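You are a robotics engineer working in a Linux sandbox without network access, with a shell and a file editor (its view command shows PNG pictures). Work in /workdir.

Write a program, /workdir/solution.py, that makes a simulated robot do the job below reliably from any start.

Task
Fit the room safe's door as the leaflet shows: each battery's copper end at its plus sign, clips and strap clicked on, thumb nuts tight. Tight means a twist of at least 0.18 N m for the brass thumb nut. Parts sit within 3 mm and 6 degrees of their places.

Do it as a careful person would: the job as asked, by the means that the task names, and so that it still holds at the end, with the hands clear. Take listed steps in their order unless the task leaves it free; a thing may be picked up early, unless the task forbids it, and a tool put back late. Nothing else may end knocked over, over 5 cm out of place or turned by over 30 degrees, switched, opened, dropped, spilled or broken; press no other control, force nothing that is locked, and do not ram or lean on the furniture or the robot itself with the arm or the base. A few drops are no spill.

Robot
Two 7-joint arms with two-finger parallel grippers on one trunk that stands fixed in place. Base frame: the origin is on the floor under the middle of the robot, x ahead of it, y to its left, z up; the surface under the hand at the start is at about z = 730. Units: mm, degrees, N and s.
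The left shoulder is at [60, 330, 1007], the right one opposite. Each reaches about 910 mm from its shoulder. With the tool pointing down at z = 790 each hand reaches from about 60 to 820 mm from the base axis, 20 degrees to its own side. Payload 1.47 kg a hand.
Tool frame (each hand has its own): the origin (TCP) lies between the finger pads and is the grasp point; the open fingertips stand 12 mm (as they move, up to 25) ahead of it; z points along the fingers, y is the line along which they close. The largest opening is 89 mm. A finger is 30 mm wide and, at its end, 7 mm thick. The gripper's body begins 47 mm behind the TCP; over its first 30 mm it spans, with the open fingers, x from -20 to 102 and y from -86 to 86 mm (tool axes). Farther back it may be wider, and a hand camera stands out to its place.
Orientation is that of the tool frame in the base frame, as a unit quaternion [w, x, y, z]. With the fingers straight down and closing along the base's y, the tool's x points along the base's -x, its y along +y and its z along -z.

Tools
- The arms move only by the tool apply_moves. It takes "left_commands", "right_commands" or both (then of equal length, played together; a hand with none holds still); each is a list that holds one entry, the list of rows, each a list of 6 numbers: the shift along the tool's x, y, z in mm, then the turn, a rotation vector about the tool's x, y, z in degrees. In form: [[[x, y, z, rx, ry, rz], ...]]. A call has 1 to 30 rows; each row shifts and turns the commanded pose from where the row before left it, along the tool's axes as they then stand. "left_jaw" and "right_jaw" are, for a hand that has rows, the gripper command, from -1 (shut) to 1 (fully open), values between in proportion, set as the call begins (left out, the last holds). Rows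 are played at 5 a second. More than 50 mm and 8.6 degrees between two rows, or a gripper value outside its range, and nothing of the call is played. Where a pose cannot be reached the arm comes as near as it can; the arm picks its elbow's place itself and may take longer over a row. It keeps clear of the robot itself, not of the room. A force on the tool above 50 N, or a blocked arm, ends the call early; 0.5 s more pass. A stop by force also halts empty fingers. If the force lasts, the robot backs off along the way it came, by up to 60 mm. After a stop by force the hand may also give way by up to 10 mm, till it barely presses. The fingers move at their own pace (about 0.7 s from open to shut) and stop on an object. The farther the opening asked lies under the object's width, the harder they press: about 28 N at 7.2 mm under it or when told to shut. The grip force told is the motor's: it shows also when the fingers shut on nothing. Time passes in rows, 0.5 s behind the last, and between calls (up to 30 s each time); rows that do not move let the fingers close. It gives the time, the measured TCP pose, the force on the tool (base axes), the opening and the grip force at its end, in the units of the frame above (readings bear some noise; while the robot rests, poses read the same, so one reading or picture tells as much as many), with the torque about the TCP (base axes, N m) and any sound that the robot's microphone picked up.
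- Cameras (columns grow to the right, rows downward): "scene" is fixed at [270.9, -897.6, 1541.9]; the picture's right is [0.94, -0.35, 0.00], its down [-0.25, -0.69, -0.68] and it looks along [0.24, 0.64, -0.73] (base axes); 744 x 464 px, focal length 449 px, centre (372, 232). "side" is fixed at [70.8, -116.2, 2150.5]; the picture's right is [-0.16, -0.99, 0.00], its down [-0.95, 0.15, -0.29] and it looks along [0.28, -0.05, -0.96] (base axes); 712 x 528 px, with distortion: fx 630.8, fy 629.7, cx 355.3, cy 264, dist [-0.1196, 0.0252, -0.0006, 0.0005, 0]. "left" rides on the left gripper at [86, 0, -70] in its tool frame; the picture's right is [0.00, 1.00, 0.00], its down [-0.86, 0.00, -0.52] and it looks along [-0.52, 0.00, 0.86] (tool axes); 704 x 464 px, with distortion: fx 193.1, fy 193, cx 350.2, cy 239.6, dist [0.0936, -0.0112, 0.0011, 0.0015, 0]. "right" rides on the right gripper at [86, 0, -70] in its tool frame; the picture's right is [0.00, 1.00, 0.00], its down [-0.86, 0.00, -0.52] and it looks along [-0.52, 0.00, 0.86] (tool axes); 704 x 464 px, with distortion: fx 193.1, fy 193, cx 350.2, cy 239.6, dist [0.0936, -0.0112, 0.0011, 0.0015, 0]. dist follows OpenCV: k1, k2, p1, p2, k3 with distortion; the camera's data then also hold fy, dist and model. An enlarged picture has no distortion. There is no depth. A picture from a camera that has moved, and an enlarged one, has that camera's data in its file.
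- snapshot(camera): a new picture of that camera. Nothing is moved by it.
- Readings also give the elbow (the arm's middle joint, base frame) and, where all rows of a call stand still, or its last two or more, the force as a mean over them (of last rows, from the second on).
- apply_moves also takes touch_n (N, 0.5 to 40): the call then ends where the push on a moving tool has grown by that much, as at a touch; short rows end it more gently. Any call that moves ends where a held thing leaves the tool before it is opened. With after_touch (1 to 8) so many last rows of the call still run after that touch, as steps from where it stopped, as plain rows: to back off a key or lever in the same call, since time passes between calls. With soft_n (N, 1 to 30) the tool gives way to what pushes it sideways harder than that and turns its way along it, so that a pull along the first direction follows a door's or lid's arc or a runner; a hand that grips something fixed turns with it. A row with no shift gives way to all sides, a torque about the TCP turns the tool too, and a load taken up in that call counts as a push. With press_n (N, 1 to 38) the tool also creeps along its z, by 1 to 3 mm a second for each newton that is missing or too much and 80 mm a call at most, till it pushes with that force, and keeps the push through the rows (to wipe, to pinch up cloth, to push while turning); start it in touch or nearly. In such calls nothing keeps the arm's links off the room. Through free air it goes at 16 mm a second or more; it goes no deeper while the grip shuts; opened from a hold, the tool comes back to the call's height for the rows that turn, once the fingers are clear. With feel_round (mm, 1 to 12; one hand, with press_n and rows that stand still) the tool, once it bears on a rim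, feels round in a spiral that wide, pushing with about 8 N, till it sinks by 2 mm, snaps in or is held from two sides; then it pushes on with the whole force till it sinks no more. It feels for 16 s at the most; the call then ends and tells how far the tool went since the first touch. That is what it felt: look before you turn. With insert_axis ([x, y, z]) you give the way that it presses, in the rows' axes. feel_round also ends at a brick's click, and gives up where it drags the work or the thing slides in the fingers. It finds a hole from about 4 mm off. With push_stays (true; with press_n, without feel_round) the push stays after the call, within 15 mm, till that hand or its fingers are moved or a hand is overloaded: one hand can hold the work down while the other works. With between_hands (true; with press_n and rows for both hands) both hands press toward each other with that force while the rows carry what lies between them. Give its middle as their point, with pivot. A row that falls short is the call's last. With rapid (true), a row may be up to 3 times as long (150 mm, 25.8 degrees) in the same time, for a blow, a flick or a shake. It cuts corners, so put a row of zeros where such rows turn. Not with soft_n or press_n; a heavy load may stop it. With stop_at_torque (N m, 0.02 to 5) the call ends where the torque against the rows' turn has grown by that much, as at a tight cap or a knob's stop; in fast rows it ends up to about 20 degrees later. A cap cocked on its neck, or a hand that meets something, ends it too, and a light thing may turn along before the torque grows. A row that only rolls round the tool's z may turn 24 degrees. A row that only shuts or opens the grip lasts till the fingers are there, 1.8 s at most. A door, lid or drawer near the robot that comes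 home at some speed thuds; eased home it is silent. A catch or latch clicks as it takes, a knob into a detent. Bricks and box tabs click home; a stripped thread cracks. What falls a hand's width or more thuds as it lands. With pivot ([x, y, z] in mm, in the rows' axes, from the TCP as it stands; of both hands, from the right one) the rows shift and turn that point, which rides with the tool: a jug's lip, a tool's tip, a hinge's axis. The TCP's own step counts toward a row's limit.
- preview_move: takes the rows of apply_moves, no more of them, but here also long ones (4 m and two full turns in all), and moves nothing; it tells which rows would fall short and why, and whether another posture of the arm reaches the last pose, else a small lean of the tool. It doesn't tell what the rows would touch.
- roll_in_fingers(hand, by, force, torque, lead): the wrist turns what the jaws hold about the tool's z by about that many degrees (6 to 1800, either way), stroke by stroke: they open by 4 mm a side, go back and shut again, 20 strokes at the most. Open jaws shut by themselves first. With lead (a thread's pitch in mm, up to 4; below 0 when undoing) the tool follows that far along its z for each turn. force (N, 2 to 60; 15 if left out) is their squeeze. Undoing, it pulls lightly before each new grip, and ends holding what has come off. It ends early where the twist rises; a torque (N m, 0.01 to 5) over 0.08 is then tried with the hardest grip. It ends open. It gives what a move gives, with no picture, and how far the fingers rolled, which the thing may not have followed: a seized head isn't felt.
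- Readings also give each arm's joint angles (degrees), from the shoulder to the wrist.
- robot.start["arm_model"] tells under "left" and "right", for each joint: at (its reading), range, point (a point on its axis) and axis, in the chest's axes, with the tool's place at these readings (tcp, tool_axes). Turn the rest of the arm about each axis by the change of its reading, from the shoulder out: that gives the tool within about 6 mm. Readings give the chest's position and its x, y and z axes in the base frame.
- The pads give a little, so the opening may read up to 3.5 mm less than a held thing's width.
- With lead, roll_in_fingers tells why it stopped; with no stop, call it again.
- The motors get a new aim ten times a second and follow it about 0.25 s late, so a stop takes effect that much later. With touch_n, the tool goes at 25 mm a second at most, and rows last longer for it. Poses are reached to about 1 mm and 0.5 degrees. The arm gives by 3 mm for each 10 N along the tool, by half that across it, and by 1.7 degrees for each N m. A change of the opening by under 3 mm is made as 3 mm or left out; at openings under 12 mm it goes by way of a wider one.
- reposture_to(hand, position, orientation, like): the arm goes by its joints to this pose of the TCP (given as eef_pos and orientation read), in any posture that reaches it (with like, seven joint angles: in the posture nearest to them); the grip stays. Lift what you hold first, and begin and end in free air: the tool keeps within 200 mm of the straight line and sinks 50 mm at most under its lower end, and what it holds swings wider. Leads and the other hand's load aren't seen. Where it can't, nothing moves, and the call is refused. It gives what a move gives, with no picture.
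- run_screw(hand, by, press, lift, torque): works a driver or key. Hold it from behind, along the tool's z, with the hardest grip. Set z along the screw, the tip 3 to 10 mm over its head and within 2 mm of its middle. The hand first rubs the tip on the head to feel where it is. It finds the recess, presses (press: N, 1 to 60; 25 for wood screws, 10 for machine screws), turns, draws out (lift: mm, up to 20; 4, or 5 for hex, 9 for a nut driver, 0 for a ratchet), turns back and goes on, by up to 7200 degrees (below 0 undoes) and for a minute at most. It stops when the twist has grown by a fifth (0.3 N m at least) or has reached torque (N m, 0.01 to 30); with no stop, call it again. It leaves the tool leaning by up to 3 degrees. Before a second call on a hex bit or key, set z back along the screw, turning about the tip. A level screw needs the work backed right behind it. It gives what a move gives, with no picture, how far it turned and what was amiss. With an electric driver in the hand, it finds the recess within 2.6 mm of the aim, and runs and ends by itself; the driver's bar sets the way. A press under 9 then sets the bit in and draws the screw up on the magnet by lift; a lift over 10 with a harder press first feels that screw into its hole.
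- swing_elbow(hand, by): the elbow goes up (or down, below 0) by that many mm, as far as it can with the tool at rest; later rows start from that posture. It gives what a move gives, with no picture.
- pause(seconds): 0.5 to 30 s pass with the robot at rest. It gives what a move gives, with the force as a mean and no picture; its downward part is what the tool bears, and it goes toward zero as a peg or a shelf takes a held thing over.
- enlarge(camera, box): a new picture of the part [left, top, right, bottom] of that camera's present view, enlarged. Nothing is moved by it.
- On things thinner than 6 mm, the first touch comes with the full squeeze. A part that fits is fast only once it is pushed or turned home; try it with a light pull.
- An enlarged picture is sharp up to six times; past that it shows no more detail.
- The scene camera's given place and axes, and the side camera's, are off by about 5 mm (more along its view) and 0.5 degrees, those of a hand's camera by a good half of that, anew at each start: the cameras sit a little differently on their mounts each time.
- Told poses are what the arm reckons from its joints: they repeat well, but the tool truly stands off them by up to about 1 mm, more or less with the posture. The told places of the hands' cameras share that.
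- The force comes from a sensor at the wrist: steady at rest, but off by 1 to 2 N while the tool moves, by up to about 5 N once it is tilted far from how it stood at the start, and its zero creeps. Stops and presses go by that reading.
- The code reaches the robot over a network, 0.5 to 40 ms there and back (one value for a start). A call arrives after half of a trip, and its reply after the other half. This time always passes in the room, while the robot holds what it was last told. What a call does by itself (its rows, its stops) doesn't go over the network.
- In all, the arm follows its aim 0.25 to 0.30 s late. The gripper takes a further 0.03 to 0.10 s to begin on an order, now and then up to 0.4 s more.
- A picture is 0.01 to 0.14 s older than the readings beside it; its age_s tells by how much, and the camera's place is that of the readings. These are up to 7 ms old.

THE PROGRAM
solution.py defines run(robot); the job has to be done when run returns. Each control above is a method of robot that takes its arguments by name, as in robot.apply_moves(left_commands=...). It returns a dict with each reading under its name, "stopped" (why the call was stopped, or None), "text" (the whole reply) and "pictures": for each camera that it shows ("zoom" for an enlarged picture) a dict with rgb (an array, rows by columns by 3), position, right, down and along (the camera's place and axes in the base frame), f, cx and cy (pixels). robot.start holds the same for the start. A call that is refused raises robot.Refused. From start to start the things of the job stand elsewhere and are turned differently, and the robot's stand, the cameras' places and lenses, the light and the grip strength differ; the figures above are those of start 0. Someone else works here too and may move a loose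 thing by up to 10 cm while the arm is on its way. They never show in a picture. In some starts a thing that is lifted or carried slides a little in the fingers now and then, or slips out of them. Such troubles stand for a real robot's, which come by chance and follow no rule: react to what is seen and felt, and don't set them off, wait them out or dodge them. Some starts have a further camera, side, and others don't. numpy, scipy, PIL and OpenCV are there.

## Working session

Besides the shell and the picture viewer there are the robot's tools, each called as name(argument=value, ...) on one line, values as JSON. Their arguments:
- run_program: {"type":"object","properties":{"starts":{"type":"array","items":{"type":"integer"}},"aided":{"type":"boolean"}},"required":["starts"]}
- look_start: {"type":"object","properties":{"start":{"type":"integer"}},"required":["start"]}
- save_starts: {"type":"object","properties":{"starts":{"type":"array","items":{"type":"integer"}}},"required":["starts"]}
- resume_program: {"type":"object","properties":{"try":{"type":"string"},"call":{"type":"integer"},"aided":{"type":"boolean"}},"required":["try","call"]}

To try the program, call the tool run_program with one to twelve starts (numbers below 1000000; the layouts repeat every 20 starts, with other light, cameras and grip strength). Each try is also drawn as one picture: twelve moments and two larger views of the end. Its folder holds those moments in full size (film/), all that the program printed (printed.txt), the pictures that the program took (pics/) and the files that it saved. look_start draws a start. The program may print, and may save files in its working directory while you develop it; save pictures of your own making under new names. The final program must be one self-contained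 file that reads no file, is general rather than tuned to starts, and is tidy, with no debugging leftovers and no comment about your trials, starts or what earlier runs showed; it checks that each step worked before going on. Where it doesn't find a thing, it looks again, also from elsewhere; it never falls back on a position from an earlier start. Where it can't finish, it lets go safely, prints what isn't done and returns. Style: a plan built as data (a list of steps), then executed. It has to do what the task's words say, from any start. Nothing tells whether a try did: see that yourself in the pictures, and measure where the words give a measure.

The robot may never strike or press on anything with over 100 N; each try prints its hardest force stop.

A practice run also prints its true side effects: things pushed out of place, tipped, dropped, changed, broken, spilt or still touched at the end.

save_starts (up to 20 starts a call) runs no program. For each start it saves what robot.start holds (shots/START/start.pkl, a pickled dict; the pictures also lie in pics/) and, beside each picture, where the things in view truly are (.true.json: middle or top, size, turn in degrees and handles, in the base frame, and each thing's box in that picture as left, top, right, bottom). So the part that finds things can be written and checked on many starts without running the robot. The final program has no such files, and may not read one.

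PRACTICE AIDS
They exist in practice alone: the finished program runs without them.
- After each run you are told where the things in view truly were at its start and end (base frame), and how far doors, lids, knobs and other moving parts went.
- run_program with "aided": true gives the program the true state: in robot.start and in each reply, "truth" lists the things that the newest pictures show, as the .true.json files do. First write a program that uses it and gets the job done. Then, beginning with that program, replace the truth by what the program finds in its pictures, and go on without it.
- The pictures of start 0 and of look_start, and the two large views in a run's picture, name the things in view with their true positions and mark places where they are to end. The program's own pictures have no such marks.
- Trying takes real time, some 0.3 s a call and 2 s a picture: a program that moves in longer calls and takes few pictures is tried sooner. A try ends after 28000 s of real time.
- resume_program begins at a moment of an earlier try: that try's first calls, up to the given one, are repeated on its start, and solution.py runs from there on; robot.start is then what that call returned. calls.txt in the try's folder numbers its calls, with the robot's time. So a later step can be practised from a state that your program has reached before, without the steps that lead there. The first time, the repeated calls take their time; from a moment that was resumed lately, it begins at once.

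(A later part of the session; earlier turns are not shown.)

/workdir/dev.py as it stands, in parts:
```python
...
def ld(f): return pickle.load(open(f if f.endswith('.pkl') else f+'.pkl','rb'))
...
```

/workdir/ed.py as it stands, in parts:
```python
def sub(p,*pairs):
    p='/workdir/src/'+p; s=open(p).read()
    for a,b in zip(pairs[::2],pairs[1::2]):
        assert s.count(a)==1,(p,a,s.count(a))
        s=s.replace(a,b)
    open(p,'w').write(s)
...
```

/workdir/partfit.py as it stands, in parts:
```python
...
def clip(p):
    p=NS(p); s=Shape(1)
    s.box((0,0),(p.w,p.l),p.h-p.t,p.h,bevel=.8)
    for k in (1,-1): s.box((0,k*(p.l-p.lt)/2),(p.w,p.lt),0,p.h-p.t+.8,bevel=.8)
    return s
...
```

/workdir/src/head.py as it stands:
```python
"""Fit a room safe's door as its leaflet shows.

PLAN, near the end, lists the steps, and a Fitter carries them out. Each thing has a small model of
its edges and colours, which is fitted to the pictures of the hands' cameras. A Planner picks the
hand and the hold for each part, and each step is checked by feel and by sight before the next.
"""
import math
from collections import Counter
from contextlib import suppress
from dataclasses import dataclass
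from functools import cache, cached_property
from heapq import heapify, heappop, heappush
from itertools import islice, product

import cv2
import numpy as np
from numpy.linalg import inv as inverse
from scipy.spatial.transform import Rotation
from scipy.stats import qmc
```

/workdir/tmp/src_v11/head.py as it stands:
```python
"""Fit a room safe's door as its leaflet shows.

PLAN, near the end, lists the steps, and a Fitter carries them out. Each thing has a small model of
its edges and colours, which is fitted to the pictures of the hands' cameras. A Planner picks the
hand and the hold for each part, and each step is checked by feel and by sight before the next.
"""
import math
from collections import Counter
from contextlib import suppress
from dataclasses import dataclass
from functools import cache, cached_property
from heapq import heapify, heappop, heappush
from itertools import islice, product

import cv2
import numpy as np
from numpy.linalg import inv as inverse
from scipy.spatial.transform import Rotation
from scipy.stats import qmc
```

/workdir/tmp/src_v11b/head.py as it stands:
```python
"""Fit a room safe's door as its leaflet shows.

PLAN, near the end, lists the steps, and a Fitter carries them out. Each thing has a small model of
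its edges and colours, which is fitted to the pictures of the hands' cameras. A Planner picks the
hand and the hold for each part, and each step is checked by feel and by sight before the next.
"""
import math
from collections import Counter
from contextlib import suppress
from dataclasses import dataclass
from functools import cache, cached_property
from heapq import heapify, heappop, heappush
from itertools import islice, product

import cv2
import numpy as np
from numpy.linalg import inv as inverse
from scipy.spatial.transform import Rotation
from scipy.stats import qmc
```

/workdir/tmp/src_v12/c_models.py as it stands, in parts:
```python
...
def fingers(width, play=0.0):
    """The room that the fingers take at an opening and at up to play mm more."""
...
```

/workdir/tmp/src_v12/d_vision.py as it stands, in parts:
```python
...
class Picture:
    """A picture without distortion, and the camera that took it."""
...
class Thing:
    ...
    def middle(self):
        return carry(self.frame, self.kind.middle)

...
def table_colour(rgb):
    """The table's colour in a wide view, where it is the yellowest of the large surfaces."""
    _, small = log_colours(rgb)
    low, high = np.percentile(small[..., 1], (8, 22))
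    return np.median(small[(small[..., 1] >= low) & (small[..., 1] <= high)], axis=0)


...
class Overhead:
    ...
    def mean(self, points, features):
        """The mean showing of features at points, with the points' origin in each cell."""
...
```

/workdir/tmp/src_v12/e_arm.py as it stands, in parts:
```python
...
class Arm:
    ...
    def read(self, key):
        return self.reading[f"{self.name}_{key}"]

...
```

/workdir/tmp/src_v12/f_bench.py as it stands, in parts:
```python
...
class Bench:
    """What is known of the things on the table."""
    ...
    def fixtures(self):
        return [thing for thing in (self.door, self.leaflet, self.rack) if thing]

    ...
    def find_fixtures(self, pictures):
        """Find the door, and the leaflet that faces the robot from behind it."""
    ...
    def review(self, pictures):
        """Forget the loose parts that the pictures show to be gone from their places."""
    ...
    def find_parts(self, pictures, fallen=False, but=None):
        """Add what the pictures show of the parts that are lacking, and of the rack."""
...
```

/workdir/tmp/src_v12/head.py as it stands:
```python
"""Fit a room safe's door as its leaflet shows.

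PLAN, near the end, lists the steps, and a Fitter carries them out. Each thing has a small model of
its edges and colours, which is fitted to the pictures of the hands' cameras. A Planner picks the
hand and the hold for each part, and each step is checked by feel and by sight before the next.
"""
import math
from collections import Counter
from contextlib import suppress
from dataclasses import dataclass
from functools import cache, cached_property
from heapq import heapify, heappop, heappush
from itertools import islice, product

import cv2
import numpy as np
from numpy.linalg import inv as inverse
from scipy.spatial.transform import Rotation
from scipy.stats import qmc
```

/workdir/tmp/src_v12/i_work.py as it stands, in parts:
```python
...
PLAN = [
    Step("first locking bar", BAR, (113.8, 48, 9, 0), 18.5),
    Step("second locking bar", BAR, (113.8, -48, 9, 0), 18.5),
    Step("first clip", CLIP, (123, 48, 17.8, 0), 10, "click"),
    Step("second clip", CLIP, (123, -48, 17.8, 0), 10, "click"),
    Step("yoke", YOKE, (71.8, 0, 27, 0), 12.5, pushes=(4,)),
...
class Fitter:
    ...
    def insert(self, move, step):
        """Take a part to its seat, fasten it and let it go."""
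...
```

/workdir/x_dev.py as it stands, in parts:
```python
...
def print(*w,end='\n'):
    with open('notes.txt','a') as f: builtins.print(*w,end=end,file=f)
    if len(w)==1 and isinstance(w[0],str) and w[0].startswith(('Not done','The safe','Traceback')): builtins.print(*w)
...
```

View /workdir/tmp/m.png

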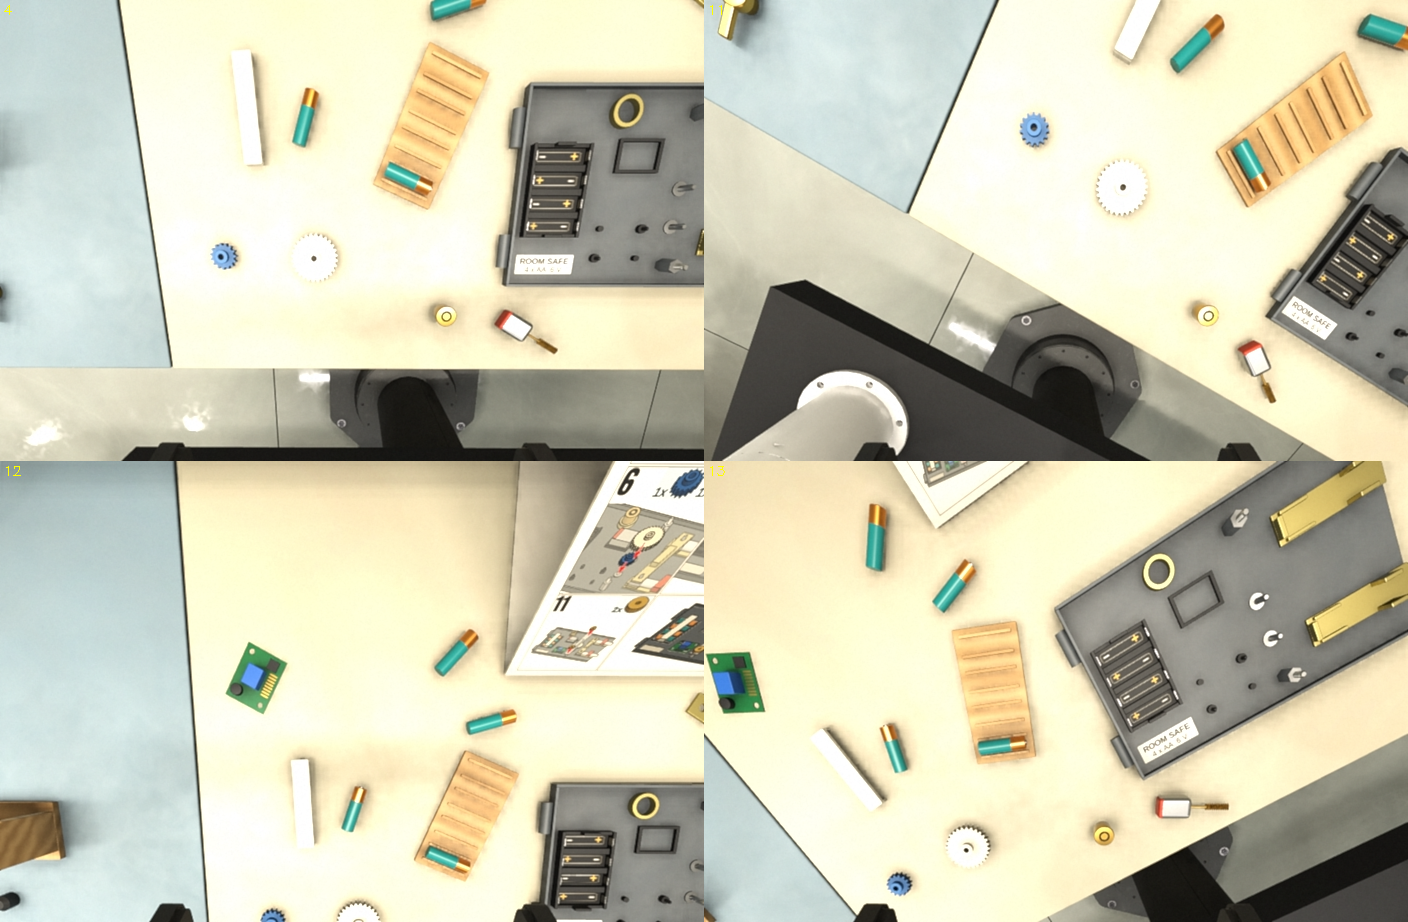

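```bash
cd /workdir && cat src/d_vision.py | sed -n '1,/^class Overhead/p'; grep -n -B1 -A14 "def gear\|LARGE_GEAR =\|STRAP =" src/c_models.py
```

```text
# ---------------------------------------------------------------- seeing

SCATTER = qmc.Halton(6, scramble=False).random(700) * 2 - 1


def sample(image, pixels):
    """Bilinear samples of an image at an array of (column, row) places."""
    grid = np.asarray(pixels, np.float32).reshape(len(pixels), -1, 2)
    values = cv2.remap(image, grid, None, cv2.INTER_LINEAR, borderMode=cv2.BORDER_CONSTANT)
    return values.reshape(np.shape(pixels)[:-1] + image.shape[2:])


def edge_tensor(rgb, blur):
    """Per pixel: the squared relative colour slope along x, across and along y."""
    smooth = cv2.GaussianBlur(rgb.astype(np.float32), (0, 0), blur)
    level = cv2.GaussianBlur(smooth, (0, 0), 3 * blur + 2) + 25
    dx, dy = (cv2.Scharr(smooth, -1, *d, scale=1 / 32) / level for d in ((1, 0), (0, 1)))
    return np.dstack([(dx * dx).mean(2), (dx * dy).mean(2), (dy * dy).mean(2)])


def slope_across(tensor, nx, ny):
    """The slope of edges whose normal is about (nx, ny); other edges count nothing."""
    across = tensor[..., 0] * nx * nx + 2 * tensor[..., 1] * nx * ny + tensor[..., 2] * ny * ny
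    return np.sqrt(np.maximum(3 * across - 2 * (tensor[..., 0] + tensor[..., 2]), 0))


class Picture:
    """A picture without distortion, and the camera that took it."""

    def __init__(self, data, mount, screens, table):
        self.rgb = data["rgb"]
        self.table = table  # The table's colour as this camera sees it.
        self.focal = data["f"]
        self.centre = np.array([data["cx"], data["cy"]]) - 0.5
        self.told = pose(data["position"])
        self.told[:3, :3] = Rotation.from_matrix(
            np.c_[data["right"], data["down"], data["along"]]).as_matrix()
        self.camera = self.told @ mount
        self.tool = self.told @ inverse(CAMERA_IN_TOOL)
        self.screens = [(shape, self.tool) for shape in screens]
        self.tensor = edge_tensor(self.rgb, 0.9)
        slope = np.sqrt(self.tensor[::4, ::4, 0] + self.tensor[::4, ::4, 2])
        self.grain = float(np.percentile(slope, 45))

    def project(self, points):
        local = carry(inverse(self.camera), points)
        return local[..., :2] / np.maximum(local[..., 2:], 1.0) * self.focal + self.centre

    def pixel_at(self, points):
        """The size of a pixel at these points, in mm."""
        return float(np.mean((points - self.camera[:3, 3]) @ self.camera[:3, 2])) / self.focal

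    def on_table(self, pixel):
        ray = self.camera[:3, :3] @ np.r_[(pixel - self.centre) / self.focal, 1]
        return self.camera[:3, 3] + ray * (self.camera[2, 3] - TABLE) / max(-ray[2], 0.1)

    def inside(self, pixels, border=3):
        limit = np.array(self.rgb.shape[1::-1]) - border
        return ((pixels > border) & (pixels < limit)).all(-1)

    def screened(self, points, others=()):
        """Which points are out of the picture, or behind the hand or other things."""
        hidden = ~self.inside(self.project(points))
        for shape, frame in [*self.screens, *others]:
            back = inverse(frame)
            hidden[~hidden] = shape.hides(carry(back, points[~hidden]),
                                          carry(back, self.camera[:3, 3]), 0.7)
        return hidden

    def shows(self, thing, others=()):
        """The share of a thing that is in view."""
        return 1 - self.screened(carry(thing.frame, thing.kind.rough.edges[::2, :3]), others).mean()

    def contour(self, shape, frame, others=()):
        """A shape's visible edge samples in the base frame: point, tangent, weight."""
        points, tangent, weight = shape.contour(carry(inverse(frame), self.camera[:3, 3]))
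        world = carry(frame, points)
        keep = ~self.screened(world, others)
        return world[keep], tangent[keep] @ frame[:3, :3].T, weight[keep]

    def ignore(self, shape, frame):
        """Blank out the edges that a known thing accounts for."""
        radius = max(2, round(1.2 / self.pixel_at(frame[:3, 3])))
        for pixel in self.project(self.contour(shape, frame)[0]).round().astype(int).tolist():
            cv2.circle(self.tensor, pixel, radius, (0, 0, 0), -1)

    def edges_near(self, points, tangent, reach):
        """Edges within reach mm to either side of contour samples.

        Gives each sample's sideways direction in space, the edges' offsets along it in mm and
        their strengths from 0 to 1.
        """
        sideways = unit(np.cross(tangent, points - self.camera[:3, 3]))
        pixels = self.project(points)
        along = unit(self.project(points + tangent * 0.1) - pixels)
        normal = along[:, ::-1] * [1, -1]
        scale = ((self.project(points + sideways * 0.1) - pixels) * normal).sum(1) * 10
        half = int(np.clip(reach * np.median(np.abs(scale)), 4, 60))
        steps = np.arange(-half, half + 1.0)
        places = pixels[:, None] + steps[:, None] * normal[:, None]
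        tensor = sum(sample(self.tensor, places + k * along[:, None]) for k in (-1.5, 0, 1.5)) / 3
        slope = slope_across(tensor, normal[:, :1], normal[:, 1:])
        left, middle, right = slope[:, :-2], slope[:, 1:-1], slope[:, 2:]
        peak = (middle > left) & (middle >= right)
        exact = steps[1:-1] + 0.5 * (right - left) / np.maximum(2 * middle - left - right, 1e-9)
        excess = np.maximum(middle - self.grain, 0) * peak
        strength = excess ** 2 / (excess ** 2 + (0.012 + self.grain) ** 2)
        best = np.argsort(-strength, axis=1)[:, :6]
        return (sideways, np.take_along_axis(exact, best, 1) / scale[:, None],
                np.take_along_axis(strength, best, 1))


def likeliest(offsets, strength, spread):
    """For each sample, the edge most likely to be its own: offset and trust."""
    trust = strength * np.exp(-0.5 * np.minimum((offsets / spread) ** 2, 50))
    best = trust.argmax(1)[:, None]
    return np.take_along_axis(offsets, best, 1)[:, 0], np.take_along_axis(trust, best, 1)[:, 0]


def twist_rows(points, sideways, frame):
    """How a small shift (mm) and turn (degrees) in a frame's axes move points sideways."""
    moment = np.cross(points - frame[:3, 3], sideways) * math.pi / 180
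    return np.hstack([sideways @ frame[:3, :3], moment @ frame[:3, :3]])


@dataclass(eq=False)
class Thing:
    """A thing of some kind at a pose, and how well the pictures showed it there (0 to 1)."""
    kind: Kind
    frame: np.ndarray
    score: float = 0.0

    @property
    def solid(self):
        return self.kind.rough, self.frame

    @property
    def middle(self):
        return carry(self.frame, self.kind.middle)

    @property
    def tilt(self):
        return float(slant(self.frame[:3, 2]))

    @property
    def perched(self):
        """Whether it lies on something rather than flat on the table."""
        return lowest(*self.solid) > TABLE + 2.5

    def refit(self, pictures, leeway, others):
        """Fit it to pictures, within a leeway along and about the base's axes."""
        kind, start, leeway = self.kind, self.frame, np.array(leeway, float)
        leeway[5] *= kind.period > 90 or abs(self.frame[2, 2]) < 0.99
        self.frame, self.score = fit(kind.rough, self.frame, pictures, leeway, others, pose(self.middle))
        if kind.rough is not kind.shape and pictures[0].pixel_at(self.middle) < 0.45:
            rest = (min(leeway[2], 1.5), *leeway[3:5] / 2, kind.period / 2)
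            self.frame, self.score = max((fit(kind.shape, frame, pictures, (*shift, *rest), others)
                                          for frame, shift in ((self.frame, (1, 1)), (start, leeway[:2]))),
                                         key=lambda result: result[1])
        roll = round(heading((self.frame[2, 2], -self.frame[2, 1])) / kind.roll) * kind.roll
        self.frame = self.frame @ turned_about(kind.middle, (roll, 0, 0), np.eye(4))

    def surround(self, gap):
        """Points on the table, so far outside its footprint."""
        hull = carry(self.frame, self.kind.rough.hull)
        outward = np.array([bearing(angle) for angle in range(0, 360, 15)])
        points = hull[(hull @ outward.T).argmax(0)] + outward * gap
        points = np.vstack([points, (points + np.roll(points, 1, 0))[::3] / 2])
        return np.c_[points[:, :2], np.full(len(points), TABLE)]


class Evidence:
    """The edges that pictures show near a shape's contour, linear in a twist about a pivot."""

    def __init__(self, shape, frame, pivot, pictures, others, reach):
        rows, offsets, strengths, weights, pixels = [], [], [], [], []
        for picture in pictures:
            points, tangent, weight = picture.contour(shape, frame, others)
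            if len(points) < 8:
                continue
            pixel = picture.pixel_at(points)
            sideways, offset, strength = picture.edges_near(points, tangent, reach + 3 * pixel)
            rows.append(twist_rows(points, sideways, pivot))
            offsets.append(offset), strengths.append(strength), weights.append(weight)
            pixels.append(np.full(len(points), pixel))
        self.found = bool(rows)
        if rows:
            self.rows, self.offsets, self.strengths, self.pixel, weight = map(
                np.concatenate, (rows, offsets, strengths, pixels, weights))
            self.weight = weight / weight.sum()

    def scores(self, twists, spread, most=250):
        """For each twist, the share of the contour that then lies on edges."""
        some = slice(None, None, 1 + len(self.rows) // most)
        moved = (twists @ self.rows[some].T).astype(np.float32)
        width = np.maximum(self.pixel[some], spread).astype(np.float32)
        best = np.zeros_like(moved)
        for offset, strength in zip(self.offsets[some].T, self.strengths[some].T):
            np.maximum(best, strength * np.exp(-0.5 * ((offset - moved) / width) ** 2), out=best)
        return best @ self.weight[some] / self.weight[some].sum()

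    def settle(self, twist, spreads, leeway, gone):
        """The best twist near this one. The prior draws the twist toward -gone."""
        prior = 1 / np.maximum(leeway / 2, 1e-3) ** 2
        for spread in spreads:
            width = np.maximum(self.pixel, spread)[:, None]
            miss, trust = likeliest(self.offsets - (self.rows @ twist)[:, None], self.strengths, width)
            weight = trust * self.weight / (0.03 + 0.1 * width[:, 0]) ** 2
            normal = self.rows.T @ (self.rows * weight[:, None]) + np.diag(prior)
            twist = twist + np.linalg.solve(normal, self.rows.T @ (weight * miss) - prior * (gone + twist))
        return twist


def fit(shape, frame, pictures, leeway, others=(), pivot=None):
    """Move a pose till the shape's contour lies on the pictures' edges; returns it and a score.

    The leeway tells how far it may be off along and about the axes of the pivot (its own frame
    if there is none). Others are solids that may hide the shape.
    """
    pivot = frame if pivot is None else pivot
    leeway, held = np.array(leeway, float), inverse(pivot) @ frame
    size = np.linalg.norm(carry(held, shape.edges[:, :3]), axis=1).max()
    reach = math.hypot(leeway[:3].max(), math.radians(leeway[3:].max()) * size)
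    evidence = Evidence(shape, frame, pivot, pictures, others, reach)
    if not evidence.found:
        return frame, 0.0
    tries, spread = np.vstack([np.zeros(6), SCATTER * leeway]), reach / 8
    leaders = tries[np.argsort(-evidence.scores(tries, spread))[:8]]
    settled = np.array([evidence.settle(twist, spread * np.array([1, 0.7, 0.5, 0.3, 0.2, 0]), leeway, 0)
                        for twist in leaders])
    merit = evidence.scores(settled, 0.15) - 0.01 * ((settled / np.maximum(leeway, 1e-3)) ** 2).sum(1)
    gone = settled[merit.argmax()]
    for spread in (max(0.4, reach / 12), 0.25, 0.15):
        there = pivot @ pose(gone[:3], gone[3:])
        evidence = Evidence(shape, there @ held, there, pictures, others, 2 * spread)
        if not evidence.found:
            return frame, 0.0
        twist = evidence.settle(np.zeros(6), [spread] * 4, leeway, gone)
        gone = gone + twist
    return pivot @ pose(gone[:3], gone[3:]) @ held, float(evidence.scores(twist[None], 0.25, 9999)[0])


# Ranges of redness, blueness and lightness against the table, as logarithms of ratios.
PAINTS = {
    "table": ((-0.04, 0.04), (-0.07, 0.03), (-0.5, 0.15)),
    "wood": ((0.1, 0.3), (-0.35, -0.1), (-0.6, 0.0)),
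    "slate": ((-0.16, -0.03), (0.12, 0.35), (-1.3, -0.3)),
    "steel": ((-0.1, 0.0), (0.05, 0.18), (-1.0, 0.7)),
    "white": ((-0.05, 0.02), (0.05, 0.16), (-0.1, 0.4)),
    "ivory": ((-0.03, 0.02), (0.015, 0.07), (0.02, 0.4)),
    "brass": ((0.0, 0.22), (-0.75, -0.25), (-0.8, 0.5)),
    "gilt": ((-0.15, 0.25), (-0.75, -0.2), (-0.9, 0.4)),
    "copper": ((0.2, 0.6), (-1.1, -0.25), (-1.4, 0.1)),
    "red": ((0.6, 1.2), (-0.25, 0.05), (-1.3, -0.3)),
    "blue": ((-0.8, -0.2), (0.35, 0.9), (-1.3, -0.2)),
    "teal": ((-1.4, -0.3), (0.03, 0.25), (-1.0, 0.0)),
    "green": ((-0.9, -0.15), (-0.3, 0.05), (-1.2, -0.1)),
    "black": ((-0.15, 0.05), (0.0, 0.3), (-2.5, -0.5)),
}


def log_colours(rgb):
    """Each pixel's redness, blueness and lightness; and the same for patches of 8 by 8."""
    red, green, blue = cv2.split(np.log(cv2.GaussianBlur(rgb.astype(np.float32), (0, 0), 1) + 8))
    colour = np.dstack([red - green, blue - green, green])
    return colour, cv2.resize(colour, None, fx=1 / 8, fy=1 / 8, interpolation=cv2.INTER_AREA)


def table_colour(rgb):
    """The table's colour in a wide view, where it is the yellowest of the large surfaces."""
    _, small = log_colours(rgb)
    low, high = np.percentile(small[..., 1], (8, 22))
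    return np.median(small[(small[..., 1] >= low) & (small[..., 1] <= high)], axis=0)


def tint(picture):
    """Each pixel's colour against that of the table near it."""
    (colour, small), table = log_colours(picture.rgb), picture.table
    for blur, lightness in ((30, 0.8), (4, 0.45)):
        weight = np.exp(-(((small - table) / (0.05, 0.04, lightness)) ** 2).sum(2))
        table = table + (cv2.GaussianBlur((small - table) * weight[..., None], (0, 0), blur)
                         / (cv2.GaussianBlur(weight, (0, 0), blur)[..., None] + 0.02))
    return colour - cv2.resize(table, colour.shape[1::-1]).astype(np.float32)


def likeness(tints, paint):
    """How well tints go with a paint, from 0 to 1. The ground is the table or the wooden rack."""
    if paint == "ground":
        return np.maximum(likeness(tints, "table"), likeness(tints, "wood"))
    low, high = np.array(PAINTS[paint], np.float32).T
    beyond = np.maximum(np.maximum(low - tints, tints - high), 0) / (0.25 * (high - low) + 0.005)
    return np.exp(-0.5 * (beyond ** 2).sum(-1))


class Overhead:
141-
142:def gear_kind(name, teeth, root, tip, paint, *falls):
143-    """A gear. From afar its teeth blur into a round edge."""
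144-    toothed = Shape(1).rod((0, 0), root, 0, 10, weight=0)
145-    for tooth in range(teeth):
146-        toothed.prism([(root - 0.3, -1.45), (tip, -0.72), (tip, 0.72), (root - 0.3, 1.45)], 0, 10,
147-                      frame=flat(0, 0, 0, tooth * 360 / teeth))
148-    blurred = Shape(1).rod((0, 0), (root + tip) / 2, 0, 10)
149-    spots = (-root / 2 - 1, root / 2 + 1)
150-    for shape in (toothed, blurred):
151-        shape.rod((0, 0), 6.65, 10, 17, bevel=0.3, foot=False).circle((0, 0), 3.27, 17)
152-        shape.paint(paint, spots, spots, 2.5, 7.5)
153-    grips = Grip(13.3, ROUND_Z, (0, 0, 14), (2.8,)), Grip(root + tip, ROUND_Z, (0, 0, 5), (2, 0))
154-    return Kind(name, toothed, 360 / teeth, grips, (OVER, ON_SIDE, *falls), blurred)
155-
156-
--
219-SMALL_GEAR = gear_kind("small gear", 15, 11.6, 14.0, "blue", (0, 130, 0))
220:LARGE_GEAR = gear_kind("large gear", 28, 22.55, 24.9, "ivory")
221-BOARD = Kind("circuit board", board_shape(), 360, (
222-    Grip(16, BY_Y, (0, 0, 14), (3.5,)), Grip(19.8, BY_X, (0, 0, 14), (3.5,)),
223-    *(Grip(44, BY_Y, (x, 0, 1), (5,)) for x in (0, -18, 18))), (OVER, (130, 0, 0), (-137, 0, 0)))
224-BATTERY = Kind("battery", battery_shape(), 360, (
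225-    Grip(50, BY_X, (0, 0, 7), (1, -2)), *(Grip(14, BY_Y, (x, 0, 7), (4.5, 2)) for x in (0, -16, 16))),
226-    roll=0.1)
227:STRAP = Kind("strap", staple_shape(18, 95.1, 13.8, 4, "white"), 180, (
228-    *(Grip(18, BY_X, (0, y, 12), (3, 6)) for y in (0, -20, 20, -36, 36)),
229-    *(Grip(18, BY_X, (0, y, 7), (3, 0)) for y in (-45, 45)),
230-    Grip(4, BY_Z, (0, 0, 11.8), (0,))), (ON_SIDE, OVER))
231-BRIDGE = Kind("gear bridge", link_shape((23.2, 167.1), 3.75, (12, 55.3), 72, "steel"), 180, (
232-    Grip(12, BY_X, (0, 0, 11), (4.5, 1)), Grip(55.3, BY_Y, (0, 0, 11), (4.5, 1)),
233-    *(Grip(12, BY_X, (0, y, 11), (4.5, 1)) for y in (-18, 18)),
234-    Grip(23.2, BY_X, (0, 0, 2), (4,)), Grip(17, BY_Z, (0, 0, 8.5), (2, -2)),
235-    Grip(55.3, BY_Y, (0, 0, 14.5), (2, -1))), ((0, 113, 0), OVER))
236-NUT = Kind("thumb nut", nut_shape(), 0, (
237-    Grip(25.2, ROUND_Z, (0, 0, 8.5), (5, 2.5, -1)), Grip(13.6, BY_Z, (0, 0, 6.8), (4,))), (OVER, ON_SIDE))
238-
239-
240-# ---------------------------------------------------------------- the hand
241-
```

```bash
cd /workdir && cat > t41.py <<'E'
from dev import *
import re
rows={}
for run in sorted(glob.glob('runs/0[1-3]*_start*')):
    if not os.path.exists(run+'/p8.pkl') or not os.path.exists(run+'/notes.txt'): continue
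    s=int(run.split('start')[1]); T={}
    for n in range(1,11):
        if not os.path.exists(f'{run}/p{n}.pkl'): break
        d=ld(f'{run}/p{n}.pkl')
        if 'table' in d and d['width']>80: T[d['hand']]=d['table']
    L=[l for l in open(run+'/notes.txt') if 'survey' in l]
    if not L or len(T)<2: continue
    sc={}
    for k,v in re.findall(r"\('([a-z ]+)', array\([^)]*\), ([\d.]+)\)",L[0]): sc[k]=min(sc.get(k,9),float(v))
    rows[s]=(T['left'][2],T['right'][2],run,T['left'][:2],sc)
K=['door','large gear','small gear','strap','motor','circuit board','key barrel','locking bar','gear bridge','thumb nut','yoke','clip','battery','battery rack']
print(' '*42,' '.join(k[-5:].rjust(5) for k in K))
for s,r in sorted(rows.items(),key=lambda x:x[1][0]): print(r[2][5:].ljust(14),'%.2f %.2f'%r[:2],str(r[3]).ljust(15),' ',' '.join('%5.2f'%r[4].get(k,0) for k in K))
E
python t41.py; ls runs | grep -c . ; ls runs | cut -d_ -f1 | uniq -c | tr '\n' ' '
```

```text
                                            door  gear  gear strap motor board arrel g bar ridge b nut  yoke  clip ttery  rack
033_start89    4.81 4.74 [-0.01 -0.09]      0.68  0.64  0.61  0.86  0.69  0.82  0.76  0.62  0.65  0.83  0.84  0.74  0.76  0.66
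024_start9     4.85 4.78 [ 0.05 -0.16]      0.71  0.53  0.58  0.87  0.70  0.84  0.81  0.61  0.67  0.87  0.88  0.75  0.73  0.67
027_start86    4.86 4.57 [-0.02 -0.09]      0.65  0.75  0.68  0.96  0.63  0.40  0.74  0.59  0.67  0.83  0.80  0.76  0.73  0.67
023_start3     4.90 4.66 [ 0.06 -0.14]      0.66  0.69  0.71  0.98  0.49  0.84  0.77  0.51  0.57  0.86  0.86  0.77  0.61  0.66
025_start79    4.90 4.87 [ 0.03 -0.14]      0.67  0.73  0.71  0.89  0.62  0.88  0.84  0.54  0.86  0.92  0.63  0.73  0.71  0.65
024_start8     4.92 4.71 [ 0.14 -0.2 ]      0.70  0.56  0.66  0.85  0.73  0.91  0.84  0.58  0.59  0.92  0.88  0.68  0.68  0.64
023_start1     4.92 4.71 [-0.02 -0.05]      0.70  0.71  0.68  0.96  0.55  0.78  0.74  0.44  0.79  0.83  0.85  0.72  0.70  0.67
035_start95    4.93 4.82 [ 0.03 -0.09]      0.66  0.53  0.63  0.97  0.71  0.84  0.75  0.45  0.83  0.86  0.68  0.79  0.81  0.74
025_start72    4.94 4.76 [ 0.01 -0.11]      0.72  0.50  0.62  0.97  0.67  0.88  0.84  0.67  0.69  0.83  0.91  0.74  0.72  0.72
023_start2     4.94 4.78 [ 0.01 -0.1 ]      0.73  0.56  0.63  0.86  0.70  0.80  0.84  0.65  0.92  0.87  0.76  0.77  0.72  0.72
029_start0     4.96 4.85 [-0.02 -0.14]      0.66  0.00  0.00  0.00  0.00  0.00  0.00  0.00  0.84  0.85  0.00  0.00  0.00  0.65
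035_start96    4.97 4.81 [ 0.   -0.12]      0.72  0.59  0.71  0.97  0.76  0.83  0.83  0.68  0.81  0.83  0.89  0.85  0.72  0.69
025_start77    4.99 4.82 [-0.02 -0.11]      0.71  0.58  0.63  0.95  0.67  0.84  0.84  0.57  0.87  0.83  0.78  0.74  0.77  0.70
033_start93    5.00 4.80 [ 0.02 -0.12]      0.68  0.58  0.58  0.96  0.69  0.86  0.76  0.51  0.81  0.83  0.77  0.69  0.70  0.70
035_start94    5.00 4.60 [ 0.07 -0.14]      0.69  0.73  0.63  0.96  0.62  0.87  0.83  0.57  0.92  0.82  0.88  0.64  0.63  0.65
035_start91    5.00 4.78 [ 0.03 -0.11]      0.64  0.67  0.71  0.86  0.66  0.85  0.78  0.59  0.60  0.83  0.82  0.75  0.73  0.61
029_start11    5.02 4.82 [ 0.05 -0.13]      0.71  0.00  0.00  0.00  0.00  0.00  0.00  0.00  0.72  0.88  0.00  0.00  0.00  0.66
025_start73    5.02 4.74 [ 0.07 -0.18]      0.76  0.54  0.51  0.97  0.75  0.87  0.80  0.62  0.90  0.86  0.84  0.70  0.75  0.69
024_start4     5.03 4.82 [-0.   -0.11]      0.69  0.53  0.69  0.97  0.62  0.83  0.69  0.64  0.74  0.83  0.82  0.72  0.70  0.68
029_start63    5.04 4.94 [ 0.02 -0.12]      0.69  0.00  0.00  0.00  0.00  0.00  0.00  0.00  0.59  0.83  0.00  0.00  0.00  0.67
024_start6     5.06 4.92 [-0.04 -0.06]      0.70  0.60  0.66  0.95  0.64  0.53  0.80  0.68  0.91  0.85  0.80  0.76  0.75  0.72
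029_start62    5.07 4.74 [ 0.04 -0.15]      0.71  0.00  0.00  0.00  0.00  0.00  0.00  0.00  0.91  0.88  0.00  0.00  0.00  0.73
024_start7     5.07 4.85 [ 0.03 -0.13]      0.71  0.57  0.67  0.95  0.69  0.83  0.81  0.59  0.91  0.64  0.71  0.69  0.72  0.70
033_start90    5.10 4.91 [-0.01 -0.06]      0.65  0.62  0.71  0.81  0.48  0.90  0.79  0.51  0.63  0.84  0.67  0.71  0.64  0.64
025_start75    5.10 5.00 [ 0.06 -0.18]      0.68  0.63  0.62  0.97  0.69  0.82  0.54  0.46  0.83  0.86  0.72  0.80  0.79  0.72
035_start97    5.11 4.93 [ 0.03 -0.09]      0.66  0.61  0.63  0.93  0.67  0.85  0.81  0.52  0.81  0.84  0.73  0.69  0.75  0.71
033_start92    5.12 4.84 [-0.02 -0.07]      0.64  0.46  0.65  0.97  0.63  0.90  0.84  0.66  0.64  0.82  0.89  0.76  0.64  0.76
027_start67    5.13 5.03 [ 0.05 -0.22]      0.67  0.61  0.67  0.95  0.69  0.85  0.84  0.63  0.86  0.73  0.74  0.70  0.72  0.71
025_start74    5.14 4.88 [ 0.01 -0.12]      0.66  0.69  0.61  0.97  0.63  0.90  0.85  0.55  0.88  0.81  0.85  0.59  0.64  0.61
024_start5     5.15 4.71 [ 0.02 -0.13]      0.73  0.55  0.69  0.98  0.62  0.86  0.79  0.65  0.80  0.73  0.88  0.65  0.69  0.70
033_start88    5.16 5.13 [ 0.05 -0.17]      0.69  0.58  0.70  0.85  0.73  0.91  0.81  0.61  0.65  0.75  0.85  0.67  0.69  0.68
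025_start78    5.20 4.98 [-0.   -0.13]      0.68  0.45  0.57  0.82  0.70  0.79  0.78  0.54  0.84  0.84  0.81  0.74  0.76  0.70
027_start80    5.25 4.69 [ 0.06 -0.16]      0.69  0.54  0.62  0.85  0.65  0.88  0.87  0.71  0.90  0.87  0.69  0.88  0.69  0.68
027_start60    5.27 4.99 [-0.04 -0.07]      0.72  0.54  0.60  0.86  0.62  0.87  0.86  0.71  0.83  0.85  0.73  0.87  0.71  0.72
025_start76    5.28 4.97 [ 0.04 -0.11]      0.71  0.63  0.76  0.96  0.74  0.82  0.81  0.73  0.81  0.83  0.88  0.79  0.73  0.66
035_start98    5.51 5.02 [ 0.05 -0.18]      0.55  0.00  0.00  0.84  0.76  0.50  0.75  0.50  0.81  0.81  0.77  0.71  0.74  0.67
144
      1 002       1 003       1 004       1 005       1 006       1 007       8 008       4 009       1 010       4 011       1 012      12 013       1 014       4 015       4 016       8 017       4 018       6 019       8 020      12 021       8 022       4 023       6 024       8 025       8 026       6 027       1 028       4 029       1 030       1 031       1 032       6 033       1 034       6 035 
```

```bash
cd /workdir && cat > t42.py <<'E'
# survey under artificial gain: python t42.py level RUN/START ...
from dev import *
from multiprocessing import Pool
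def pics(run,ns,level):
    D=[ld(f'{run}/p{n}.pkl') for n in ns]; base={d['hand']:d['table'][2] for d in D}; T={'left':[],'right':[]}; out=[]
    for d in D:
        g=(math.exp(level)-8)/(math.exp(base[d['hand']])-8) if level else 1
        d['rgb']=np.clip(cv2.imdecode(d['jpg'],-1)*np.float32(g),0,255).astype(np.uint8); T[d['hand']].append(table_colour(d['rgb']))
        out.append(Picture(d,d['mount'],[fingers(round(d['width']))],np.median(T[d['hand']],axis=0)))
    return out
def survey(run,ns,level,B=None):
    B=B or Bench(Counter(s.kind for s in PLAN)); P=pics(run,ns,level); B.find_fixtures(P); B.review(P); B.find_parts(P); return B
def job(a):
    a,level=a; run='runs/%s_start%s'%tuple(a.split('/'))
    L=ld(run+'/log.pkl'); e=[e for e in L if e['tag']=='door'][0]
    B=survey(run,[3,4,7,8,9,10],level); txt=[]; T=B.fixtures()+B.loose
    for n,F in e['things']:
        m=[t for t in T if t.kind.name==n and np.linalg.norm(t.frame[:2,3]-F[:2,3])<10]
        if m: T.remove(m[0])
        if not m or m[0].score<0.5: txt.append('%s:%s'%(n,'%.2f'%m[0].score if m else 'MISS'))
    return '%s %.2f %s %s'%(a,level,' '.join(txt),['EXTRA %s %s %.2f'%(t.kind.name,t.middle[:2].round(),t.score) for t in T] or '')
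if __name__=='__main__':
    with Pool(2) as p:
        for r in p.imap(job,[(a,float(l)) for l in sys.argv[1].split(',') for a in sys.argv[2:]]): print(r,flush=True)
E
export OMP_NUM_THREADS=1; echo before; python t42.py 0 035/98; time python t42.py 5.5 033/88 033/92 035/94 035/96 025/78 025/73
cat > /tmp/e1.py <<'E'
from ed import sub
sub('d_vision.py', '''    return colour - cv2.resize(table, colour.shape[1::-1]).astype(np.float32)
''', '''    colour -= cv2.resize(table, colour.shape[1::-1]).astype(np.float32)
    colour[(picture.rgb[..., 1] > 248) & (colour[..., 1] > GLARE[1])] = GLARE
    return colour
''', '''    "black": ((-0.15, 0.05), (0.0, 0.3), (-2.5, -0.5)),
}
''', '''    "black": ((-0.15, 0.05), (0.0, 0.3), (-2.5, -0.5)),
}
GLARE = (0.0, 0.055, 0.1)  # What is burnt out to white in a picture goes with all the pale paints.
''')
E
python -c "import sys; sys.path.insert(0,'.'); exec(open('/tmp/e1.py').read())"; echo after;  python t42.py 0 035/98; python t42.py 5.5,5.62 033/88 033/92 035/94 035/96 025/78 025/73
```

```text
before
035/98 0.00 circuit board:0.50 small gear:MISS 
033/88 5.50 circuit board:0.43 large gear:MISS 
033/92 5.50 door:MISS leaflet:MISS large gear:0.42 
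035/94 5.50 door:0.49 large gear:0.48 
035/96 5.50 door:MISS leaflet:MISS large gear:MISS 
025/78 5.50 door:MISS leaflet:MISS gear bridge:MISS small gear:MISS locking bar:MISS large gear:MISS ['EXTRA gear bridge [ 714. -783.] 0.57', 'EXTRA locking bar [752.  24.] 0.47', 'EXTRA large gear [ 836. -178.] 0.31']
025/73 5.50 door:0.43 key barrel:0.41 large gear:MISS 
after
035/98 0.00 circuit board:0.50 ['EXTRA large gear [426. 196.] 0.34']
033/88 5.50  
033/92 5.50 door:MISS leaflet:MISS large gear:0.42 
035/94 5.50  
035/96 5.50 door:0.41 
025/78 5.50 door:0.47 large gear:MISS 
025/73 5.50 door:0.46 battery rack:MISS large gear:0.50 ['EXTRA battery rack [513.  58.] 0.59']
033/88 5.62 large gear:0.44 
033/92 5.62 door:MISS leaflet:MISS large gear:0.37 
035/94 5.62 door:0.45 
035/96 5.62 door:MISS leaflet:MISS large gear:0.48 
025/78 5.62 door:MISS leaflet:MISS gear bridge:MISS strap:MISS locking bar:MISS large gear:MISS ['EXTRA strap [ 612. -744.] 0.59', 'EXTRA gear bridge [ 711. -137.] 0.51', 'EXTRA locking bar [ 707. -284.] 0.49']
025/73 5.62 door:MISS leaflet:MISS large gear:0.50 small gear:0.50 
real	1m4.551s
user	1m55.535s
sys	0m0.280s
```

save_starts(starts=[1000,1001,1002,1003,1004,1005,1006,1007,1008,1009,1010,1011,1012,1013,1014,1015,1016,1017,1018,1019])

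```text
shots/1000: start.pkl, pics/000_scene.true.json, pics/000_right.true.json, pics/000_left.true.json, pics/000_side.true.json
shots/1001: start.pkl, pics/000_scene.true.json, pics/000_right.true.json, pics/000_left.true.json, pics/000_side.true.json
shots/1002: start.pkl, pics/000_scene.true.json, pics/000_right.true.json, pics/000_left.true.json, pics/000_side.true.json
shots/1003: start.pkl, pics/000_scene.true.json, pics/000_right.true.json, pics/000_left.true.json, pics/000_side.true.json
shots/1004: start.pkl, pics/000_scene.true.json, pics/000_right.true.json, pics/000_left.true.json, pics/000_side.true.json
shots/1005: start.pkl, pics/000_scene.true.json, pics/000_right.true.json, pics/000_left.true.json, pics/000_side.true.json
shots/1006: start.pkl, pics/000_scene.true.json, pics/000_right.true.json, pics/000_left.true.json, pics/000_side.true.json
shots/1007: start.pkl, pics/000_scene.true.json, pics/000_right.true.json, pics/000_left.true.json, pics/000_side.true.json
shots/1008: start.pkl, pics/000_scene.true.json, pics/000_right.true.json, pics/000_left.true.json, pics/000_side.true.json
shots/1009: start.pkl, pics/000_scene.true.json, pics/000_right.true.json, pics/000_left.true.json, pics/000_side.true.json
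shots/1010: start.pkl, pics/000_scene.true.json, pics/000_right.true.json, pics/000_left.true.json, pics/000_side.true.json
shots/1011: start.pkl, pics/000_scene.true.json, pics/000_right.true.json, pics/000_left.true.json, pics/000_side.true.json
shots/1012: start.pkl, pics/000_scene.true.json, pics/000_right.true.json, pics/000_left.true.json, pics/000_side.true.json
shots/1013: start.pkl, pics/000_scene.true.json, pics/000_right.true.json, pics/000_left.true.json, pics/000_side.true.json
shots/1014: start.pkl, pics/000_scene.true.json, pics/000_right.true.json, pics/000_left.true.json, pics/000_side.true.json
shots/1015: start.pkl, pics/000_scene.true.json, pics/000_right.true.json, pics/000_left.true.json, pics/000_side.true.json
shots/1016: start.pkl, pics/000_scene.true.json, pics/000_right.true.json, pics/000_left.true.json, pics/000_side.true.json
shots/1017: start.pkl, pics/000_scene.true.json, pics/000_right.true.json, pics/000_left.true.json, pics/000_side.true.json
shots/1018: start.pkl, pics/000_scene.true.json, pics/000_right.true.json, pics/000_left.true.json, pics/000_side.true.json
shots/1019: start.pkl, pics/000_scene.true.json, pics/000_right.true.json, pics/000_left.true.json, pics/000_side.true.json
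```

```bash
cd /workdir; cat > t43.py <<'E'
from dev import *
rows=[]
for f in glob.glob('shots/*/start.pkl'):
    s=ld(f); r=[int(f.split('/')[1])]
    for h in ('left','right'):
        im=s['pictures'][h]['rgb'][50:282,174:526]; r+=[table_colour(cv2.resize(im,(704,464))), (im[...,1]>248).mean()]
    rows.append(r)
rows.sort(key=lambda r:max(r[1][2],r[3][2]))
for r in rows if len(rows)<45 else rows[:6]+rows[-14:]: print(r[0],r[1],'%.2f'%r[2],r[3],'%.2f'%r[4])
A=np.array([[r[1][2],r[3][2]] for r in rows]); print(len(A),A.mean(0),A.std(0),A.max(0),A.min(0))
E
python t43.py
```

```text
3 [ 0.06 -0.15  4.83] 0.00 [ 0.02 -0.13  4.73] 0.00
14 [ 0.04 -0.12  4.84] 0.00 [ 0.04 -0.13  4.75] 0.00
9 [ 0.05 -0.16  4.82] 0.00 [ 0.08 -0.21  4.87] 0.00
1001 [ 0.04 -0.12  4.87] 0.00 [ 0.05 -0.12  4.86] 0.00
8 [ 0.14 -0.21  4.88] 0.00 [ 0.02 -0.13  4.77] 0.00
15 [ 0.03 -0.12  4.86] 0.00 [-0.   -0.13  4.89] 0.00
0 [-0.02 -0.16  4.83] 0.00 [ 0.02 -0.18  4.9 ] 0.00
1006 [ 0.14 -0.23  4.91] 0.00 [ 0.1  -0.19  4.56] 0.00
19 [ 0.02 -0.14  4.82] 0.00 [ 0.   -0.13  4.91] 0.00
2 [ 0.01 -0.1   4.91] 0.00 [-0.04 -0.09  4.84] 0.00
1 [-0.02 -0.05  4.91] 0.00 [ 0.02 -0.12  4.87] 0.00
12 [-0.01 -0.12  4.93] 0.00 [ 0.01 -0.13  4.87] 0.00
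10 [ 0.05 -0.16  4.94] 0.00 [ 0.04 -0.18  4.81] 0.00
1011 [ 0.04 -0.12  4.89] 0.00 [ 0.03 -0.1   4.95] 0.00
13 [ 0.02 -0.06  4.96] 0.00 [ 0.04 -0.1   4.77] 0.00
1009 [ 0.02 -0.14  4.91] 0.00 [ 0.01 -0.21  4.96] 0.00
1019 [-0.   -0.12  4.91] 0.00 [ 0.03 -0.14  4.97] 0.00
1000 [ 0.06 -0.14  4.98] 0.00 [ 0.05 -0.13  4.87] 0.00
1010 [ 0.08 -0.16  4.99] 0.00 [ 0.04 -0.13  4.89] 0.00
1016 [ 0.08 -0.14  4.99] 0.00 [ 0.09 -0.16  4.81] 0.00
1012 [-0.   -0.12  5.  ] 0.00 [ 0.02 -0.15  4.8 ] 0.00
1014 [ 0.04 -0.12  4.86] 0.00 [ 0.03 -0.11  5.01] 0.01
4 [-0.   -0.11  5.03] 0.00 [ 0.01 -0.1   4.96] 0.00
1008 [-0.03 -0.08  5.03] 0.00 [-0.03 -0.08  4.97] 0.00
1004 [ 0.03 -0.13  5.04] 0.00 [ 0.06 -0.15  4.87] 0.00
1018 [-0.02 -0.1   5.05] 0.00 [-0.01 -0.13  4.99] 0.00
16 [ 0.04 -0.11  5.07] 0.00 [ 0.07 -0.14  4.7 ] 0.00
18 [ 0.07 -0.15  5.08] 0.00 [ 0.06 -0.13  4.72] 0.00
1003 [ 0.02 -0.14  5.09] 0.00 [ 0.02 -0.16  4.78] 0.01
6 [-0.04 -0.07  5.1 ] 0.00 [-0.01 -0.12  4.71] 0.02
1005 [ 0.03 -0.14  5.1 ] 0.00 [ 0.02 -0.14  4.97] 0.00
1002 [ 0.04 -0.17  5.11] 0.00 [-0.02 -0.12  4.9 ] 0.00
7 [ 0.02 -0.13  5.13] 0.00 [ 0.06 -0.14  5.07] 0.00
11 [ 0.05 -0.12  4.98] 0.00 [ 0.01 -0.1   5.15] 0.00
5 [ 0.02 -0.13  5.15] 0.00 [-0.  -0.1  5. ] 0.00
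1013 [ 0.04 -0.15  5.18] 0.00 [ 0.04 -0.14  4.94] 0.00
1015 [ 0.04 -0.14  5.2 ] 0.00 [ 0.04 -0.13  4.93] 0.00
1007 [ 0.07 -0.14  4.76] 0.00 [ 0.07 -0.13  5.21] 0.00
1017 [-0.02 -0.11  5.24] 0.00 [ 0.01 -0.13  4.91] 0.00
17 [-0.02 -0.05  5.39] 0.01 [ 0.02 -0.11  5.08] 0.00
40 [4.99 4.89] [0.13 0.13] [5.39 5.21] [4.76 4.56]
```

save_starts(starts=[1020,1021,1022,1023,1024,1025,1026,1027,1028,1029,1030,1031,1032,1033,1034,1035,1036,1037,1038,1039])

```text
shots/1020: start.pkl, pics/000_scene.true.json, pics/000_right.true.json, pics/000_left.true.json, pics/000_side.true.json
shots/1021: start.pkl, pics/000_scene.true.json, pics/000_right.true.json, pics/000_left.true.json, pics/000_side.true.json
shots/1022: start.pkl, pics/000_scene.true.json, pics/000_right.true.json, pics/000_left.true.json, pics/000_side.true.json
shots/1023: start.pkl, pics/000_scene.true.json, pics/000_right.true.json, pics/000_left.true.json, pics/000_side.true.json
shots/1024: start.pkl, pics/000_scene.true.json, pics/000_right.true.json, pics/000_left.true.json, pics/000_side.true.json
shots/1025: start.pkl, pics/000_scene.true.json, pics/000_right.true.json, pics/000_left.true.json, pics/000_side.true.json
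shots/1026: start.pkl, pics/000_scene.true.json, pics/000_right.true.json, pics/000_left.true.json, pics/000_side.true.json
shots/1027: start.pkl, pics/000_scene.true.json, pics/000_right.true.json, pics/000_left.true.json, pics/000_side.true.json
shots/1028: start.pkl, pics/000_scene.true.json, pics/000_right.true.json, pics/000_left.true.json, pics/000_side.true.json
shots/1029: start.pkl, pics/000_scene.true.json, pics/000_right.true.json, pics/000_left.true.json, pics/000_side.true.json
shots/1030: start.pkl, pics/000_scene.true.json, pics/000_right.true.json, pics/000_left.true.json, pics/000_side.true.json
shots/1031: start.pkl, pics/000_scene.true.json, pics/000_right.true.json, pics/000_left.true.json, pics/000_side.true.json
shots/1032: start.pkl, pics/000_scene.true.json, pics/000_right.true.json, pics/000_left.true.json, pics/000_side.true.json
shots/1033: start.pkl, pics/000_scene.true.json, pics/000_right.true.json, pics/000_left.true.json, pics/000_side.true.json
shots/1034: start.pkl, pics/000_scene.true.json, pics/000_right.true.json, pics/000_left.true.json, pics/000_side.true.json
shots/1035: start.pkl, pics/000_scene.true.json, pics/000_right.true.json, pics/000_left.true.json, pics/000_side.true.json
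shots/1036: start.pkl, pics/000_scene.true.json, pics/000_right.true.json, pics/000_left.true.json, pics/000_side.true.json
shots/1037: start.pkl, pics/000_scene.true.json, pics/000_right.true.json, pics/000_left.true.json, pics/000_side.true.json
shots/1038: start.pkl, pics/000_scene.true.json, pics/000_right.true.json, pics/000_left.true.json, pics/000_side.true.json
shots/1039: start.pkl, pics/000_scene.true.json, pics/000_right.true.json, pics/000_left.true.json, pics/000_side.true.json
```

save_starts(starts=[1040,1041,1042,1043,1044,1045,1046,1047,1048,1049,1050,1051,1052,1053,1054,1055,1056,1057,1058,1059])

```text
shots/1040: start.pkl, pics/000_scene.true.json, pics/000_right.true.json, pics/000_left.true.json, pics/000_side.true.json
shots/1041: start.pkl, pics/000_scene.true.json, pics/000_right.true.json, pics/000_left.true.json, pics/000_side.true.json
shots/1042: start.pkl, pics/000_scene.true.json, pics/000_right.true.json, pics/000_left.true.json, pics/000_side.true.json
shots/1043: start.pkl, pics/000_scene.true.json, pics/000_right.true.json, pics/000_left.true.json, pics/000_side.true.json
shots/1044: start.pkl, pics/000_scene.true.json, pics/000_right.true.json, pics/000_left.true.json, pics/000_side.true.json
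shots/1045: start.pkl, pics/000_scene.true.json, pics/000_right.true.json, pics/000_left.true.json, pics/000_side.true.json
shots/1046: start.pkl, pics/000_scene.true.json, pics/000_right.true.json, pics/000_left.true.json, pics/000_side.true.json
shots/1047: start.pkl, pics/000_scene.true.json, pics/000_right.true.json, pics/000_left.true.json, pics/000_side.true.json
shots/1048: start.pkl, pics/000_scene.true.json, pics/000_right.true.json, pics/000_left.true.json, pics/000_side.true.json
shots/1049: start.pkl, pics/000_scene.true.json, pics/000_right.true.json, pics/000_left.true.json, pics/000_side.true.json
shots/1050: start.pkl, pics/000_scene.true.json, pics/000_right.true.json, pics/000_left.true.json, pics/000_side.true.json
shots/1051: start.pkl, pics/000_scene.true.json, pics/000_right.true.json, pics/000_left.true.json, pics/000_side.true.json
shots/1052: start.pkl, pics/000_scene.true.json, pics/000_right.true.json, pics/000_left.true.json, pics/000_side.true.json
shots/1053: start.pkl, pics/000_scene.true.json, pics/000_right.true.json, pics/000_left.true.json, pics/000_side.true.json
shots/1054: start.pkl, pics/000_scene.true.json, pics/000_right.true.json, pics/000_left.true.json, pics/000_side.true.json
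shots/1055: start.pkl, pics/000_scene.true.json, pics/000_right.true.json, pics/000_left.true.json, pics/000_side.true.json
shots/1056: start.pkl, pics/000_scene.true.json, pics/000_right.true.json, pics/000_left.true.json, pics/000_side.true.json
shots/1057: start.pkl, pics/000_scene.true.json, pics/000_right.true.json, pics/000_left.true.json, pics/000_side.true.json
shots/1058: start.pkl, pics/000_scene.true.json, pics/000_right.true.json, pics/000_left.true.json, pics/000_side.true.json
shots/1059: start.pkl, pics/000_scene.true.json, pics/000_right.true.json, pics/000_left.true.json, pics/000_side.true.json
```

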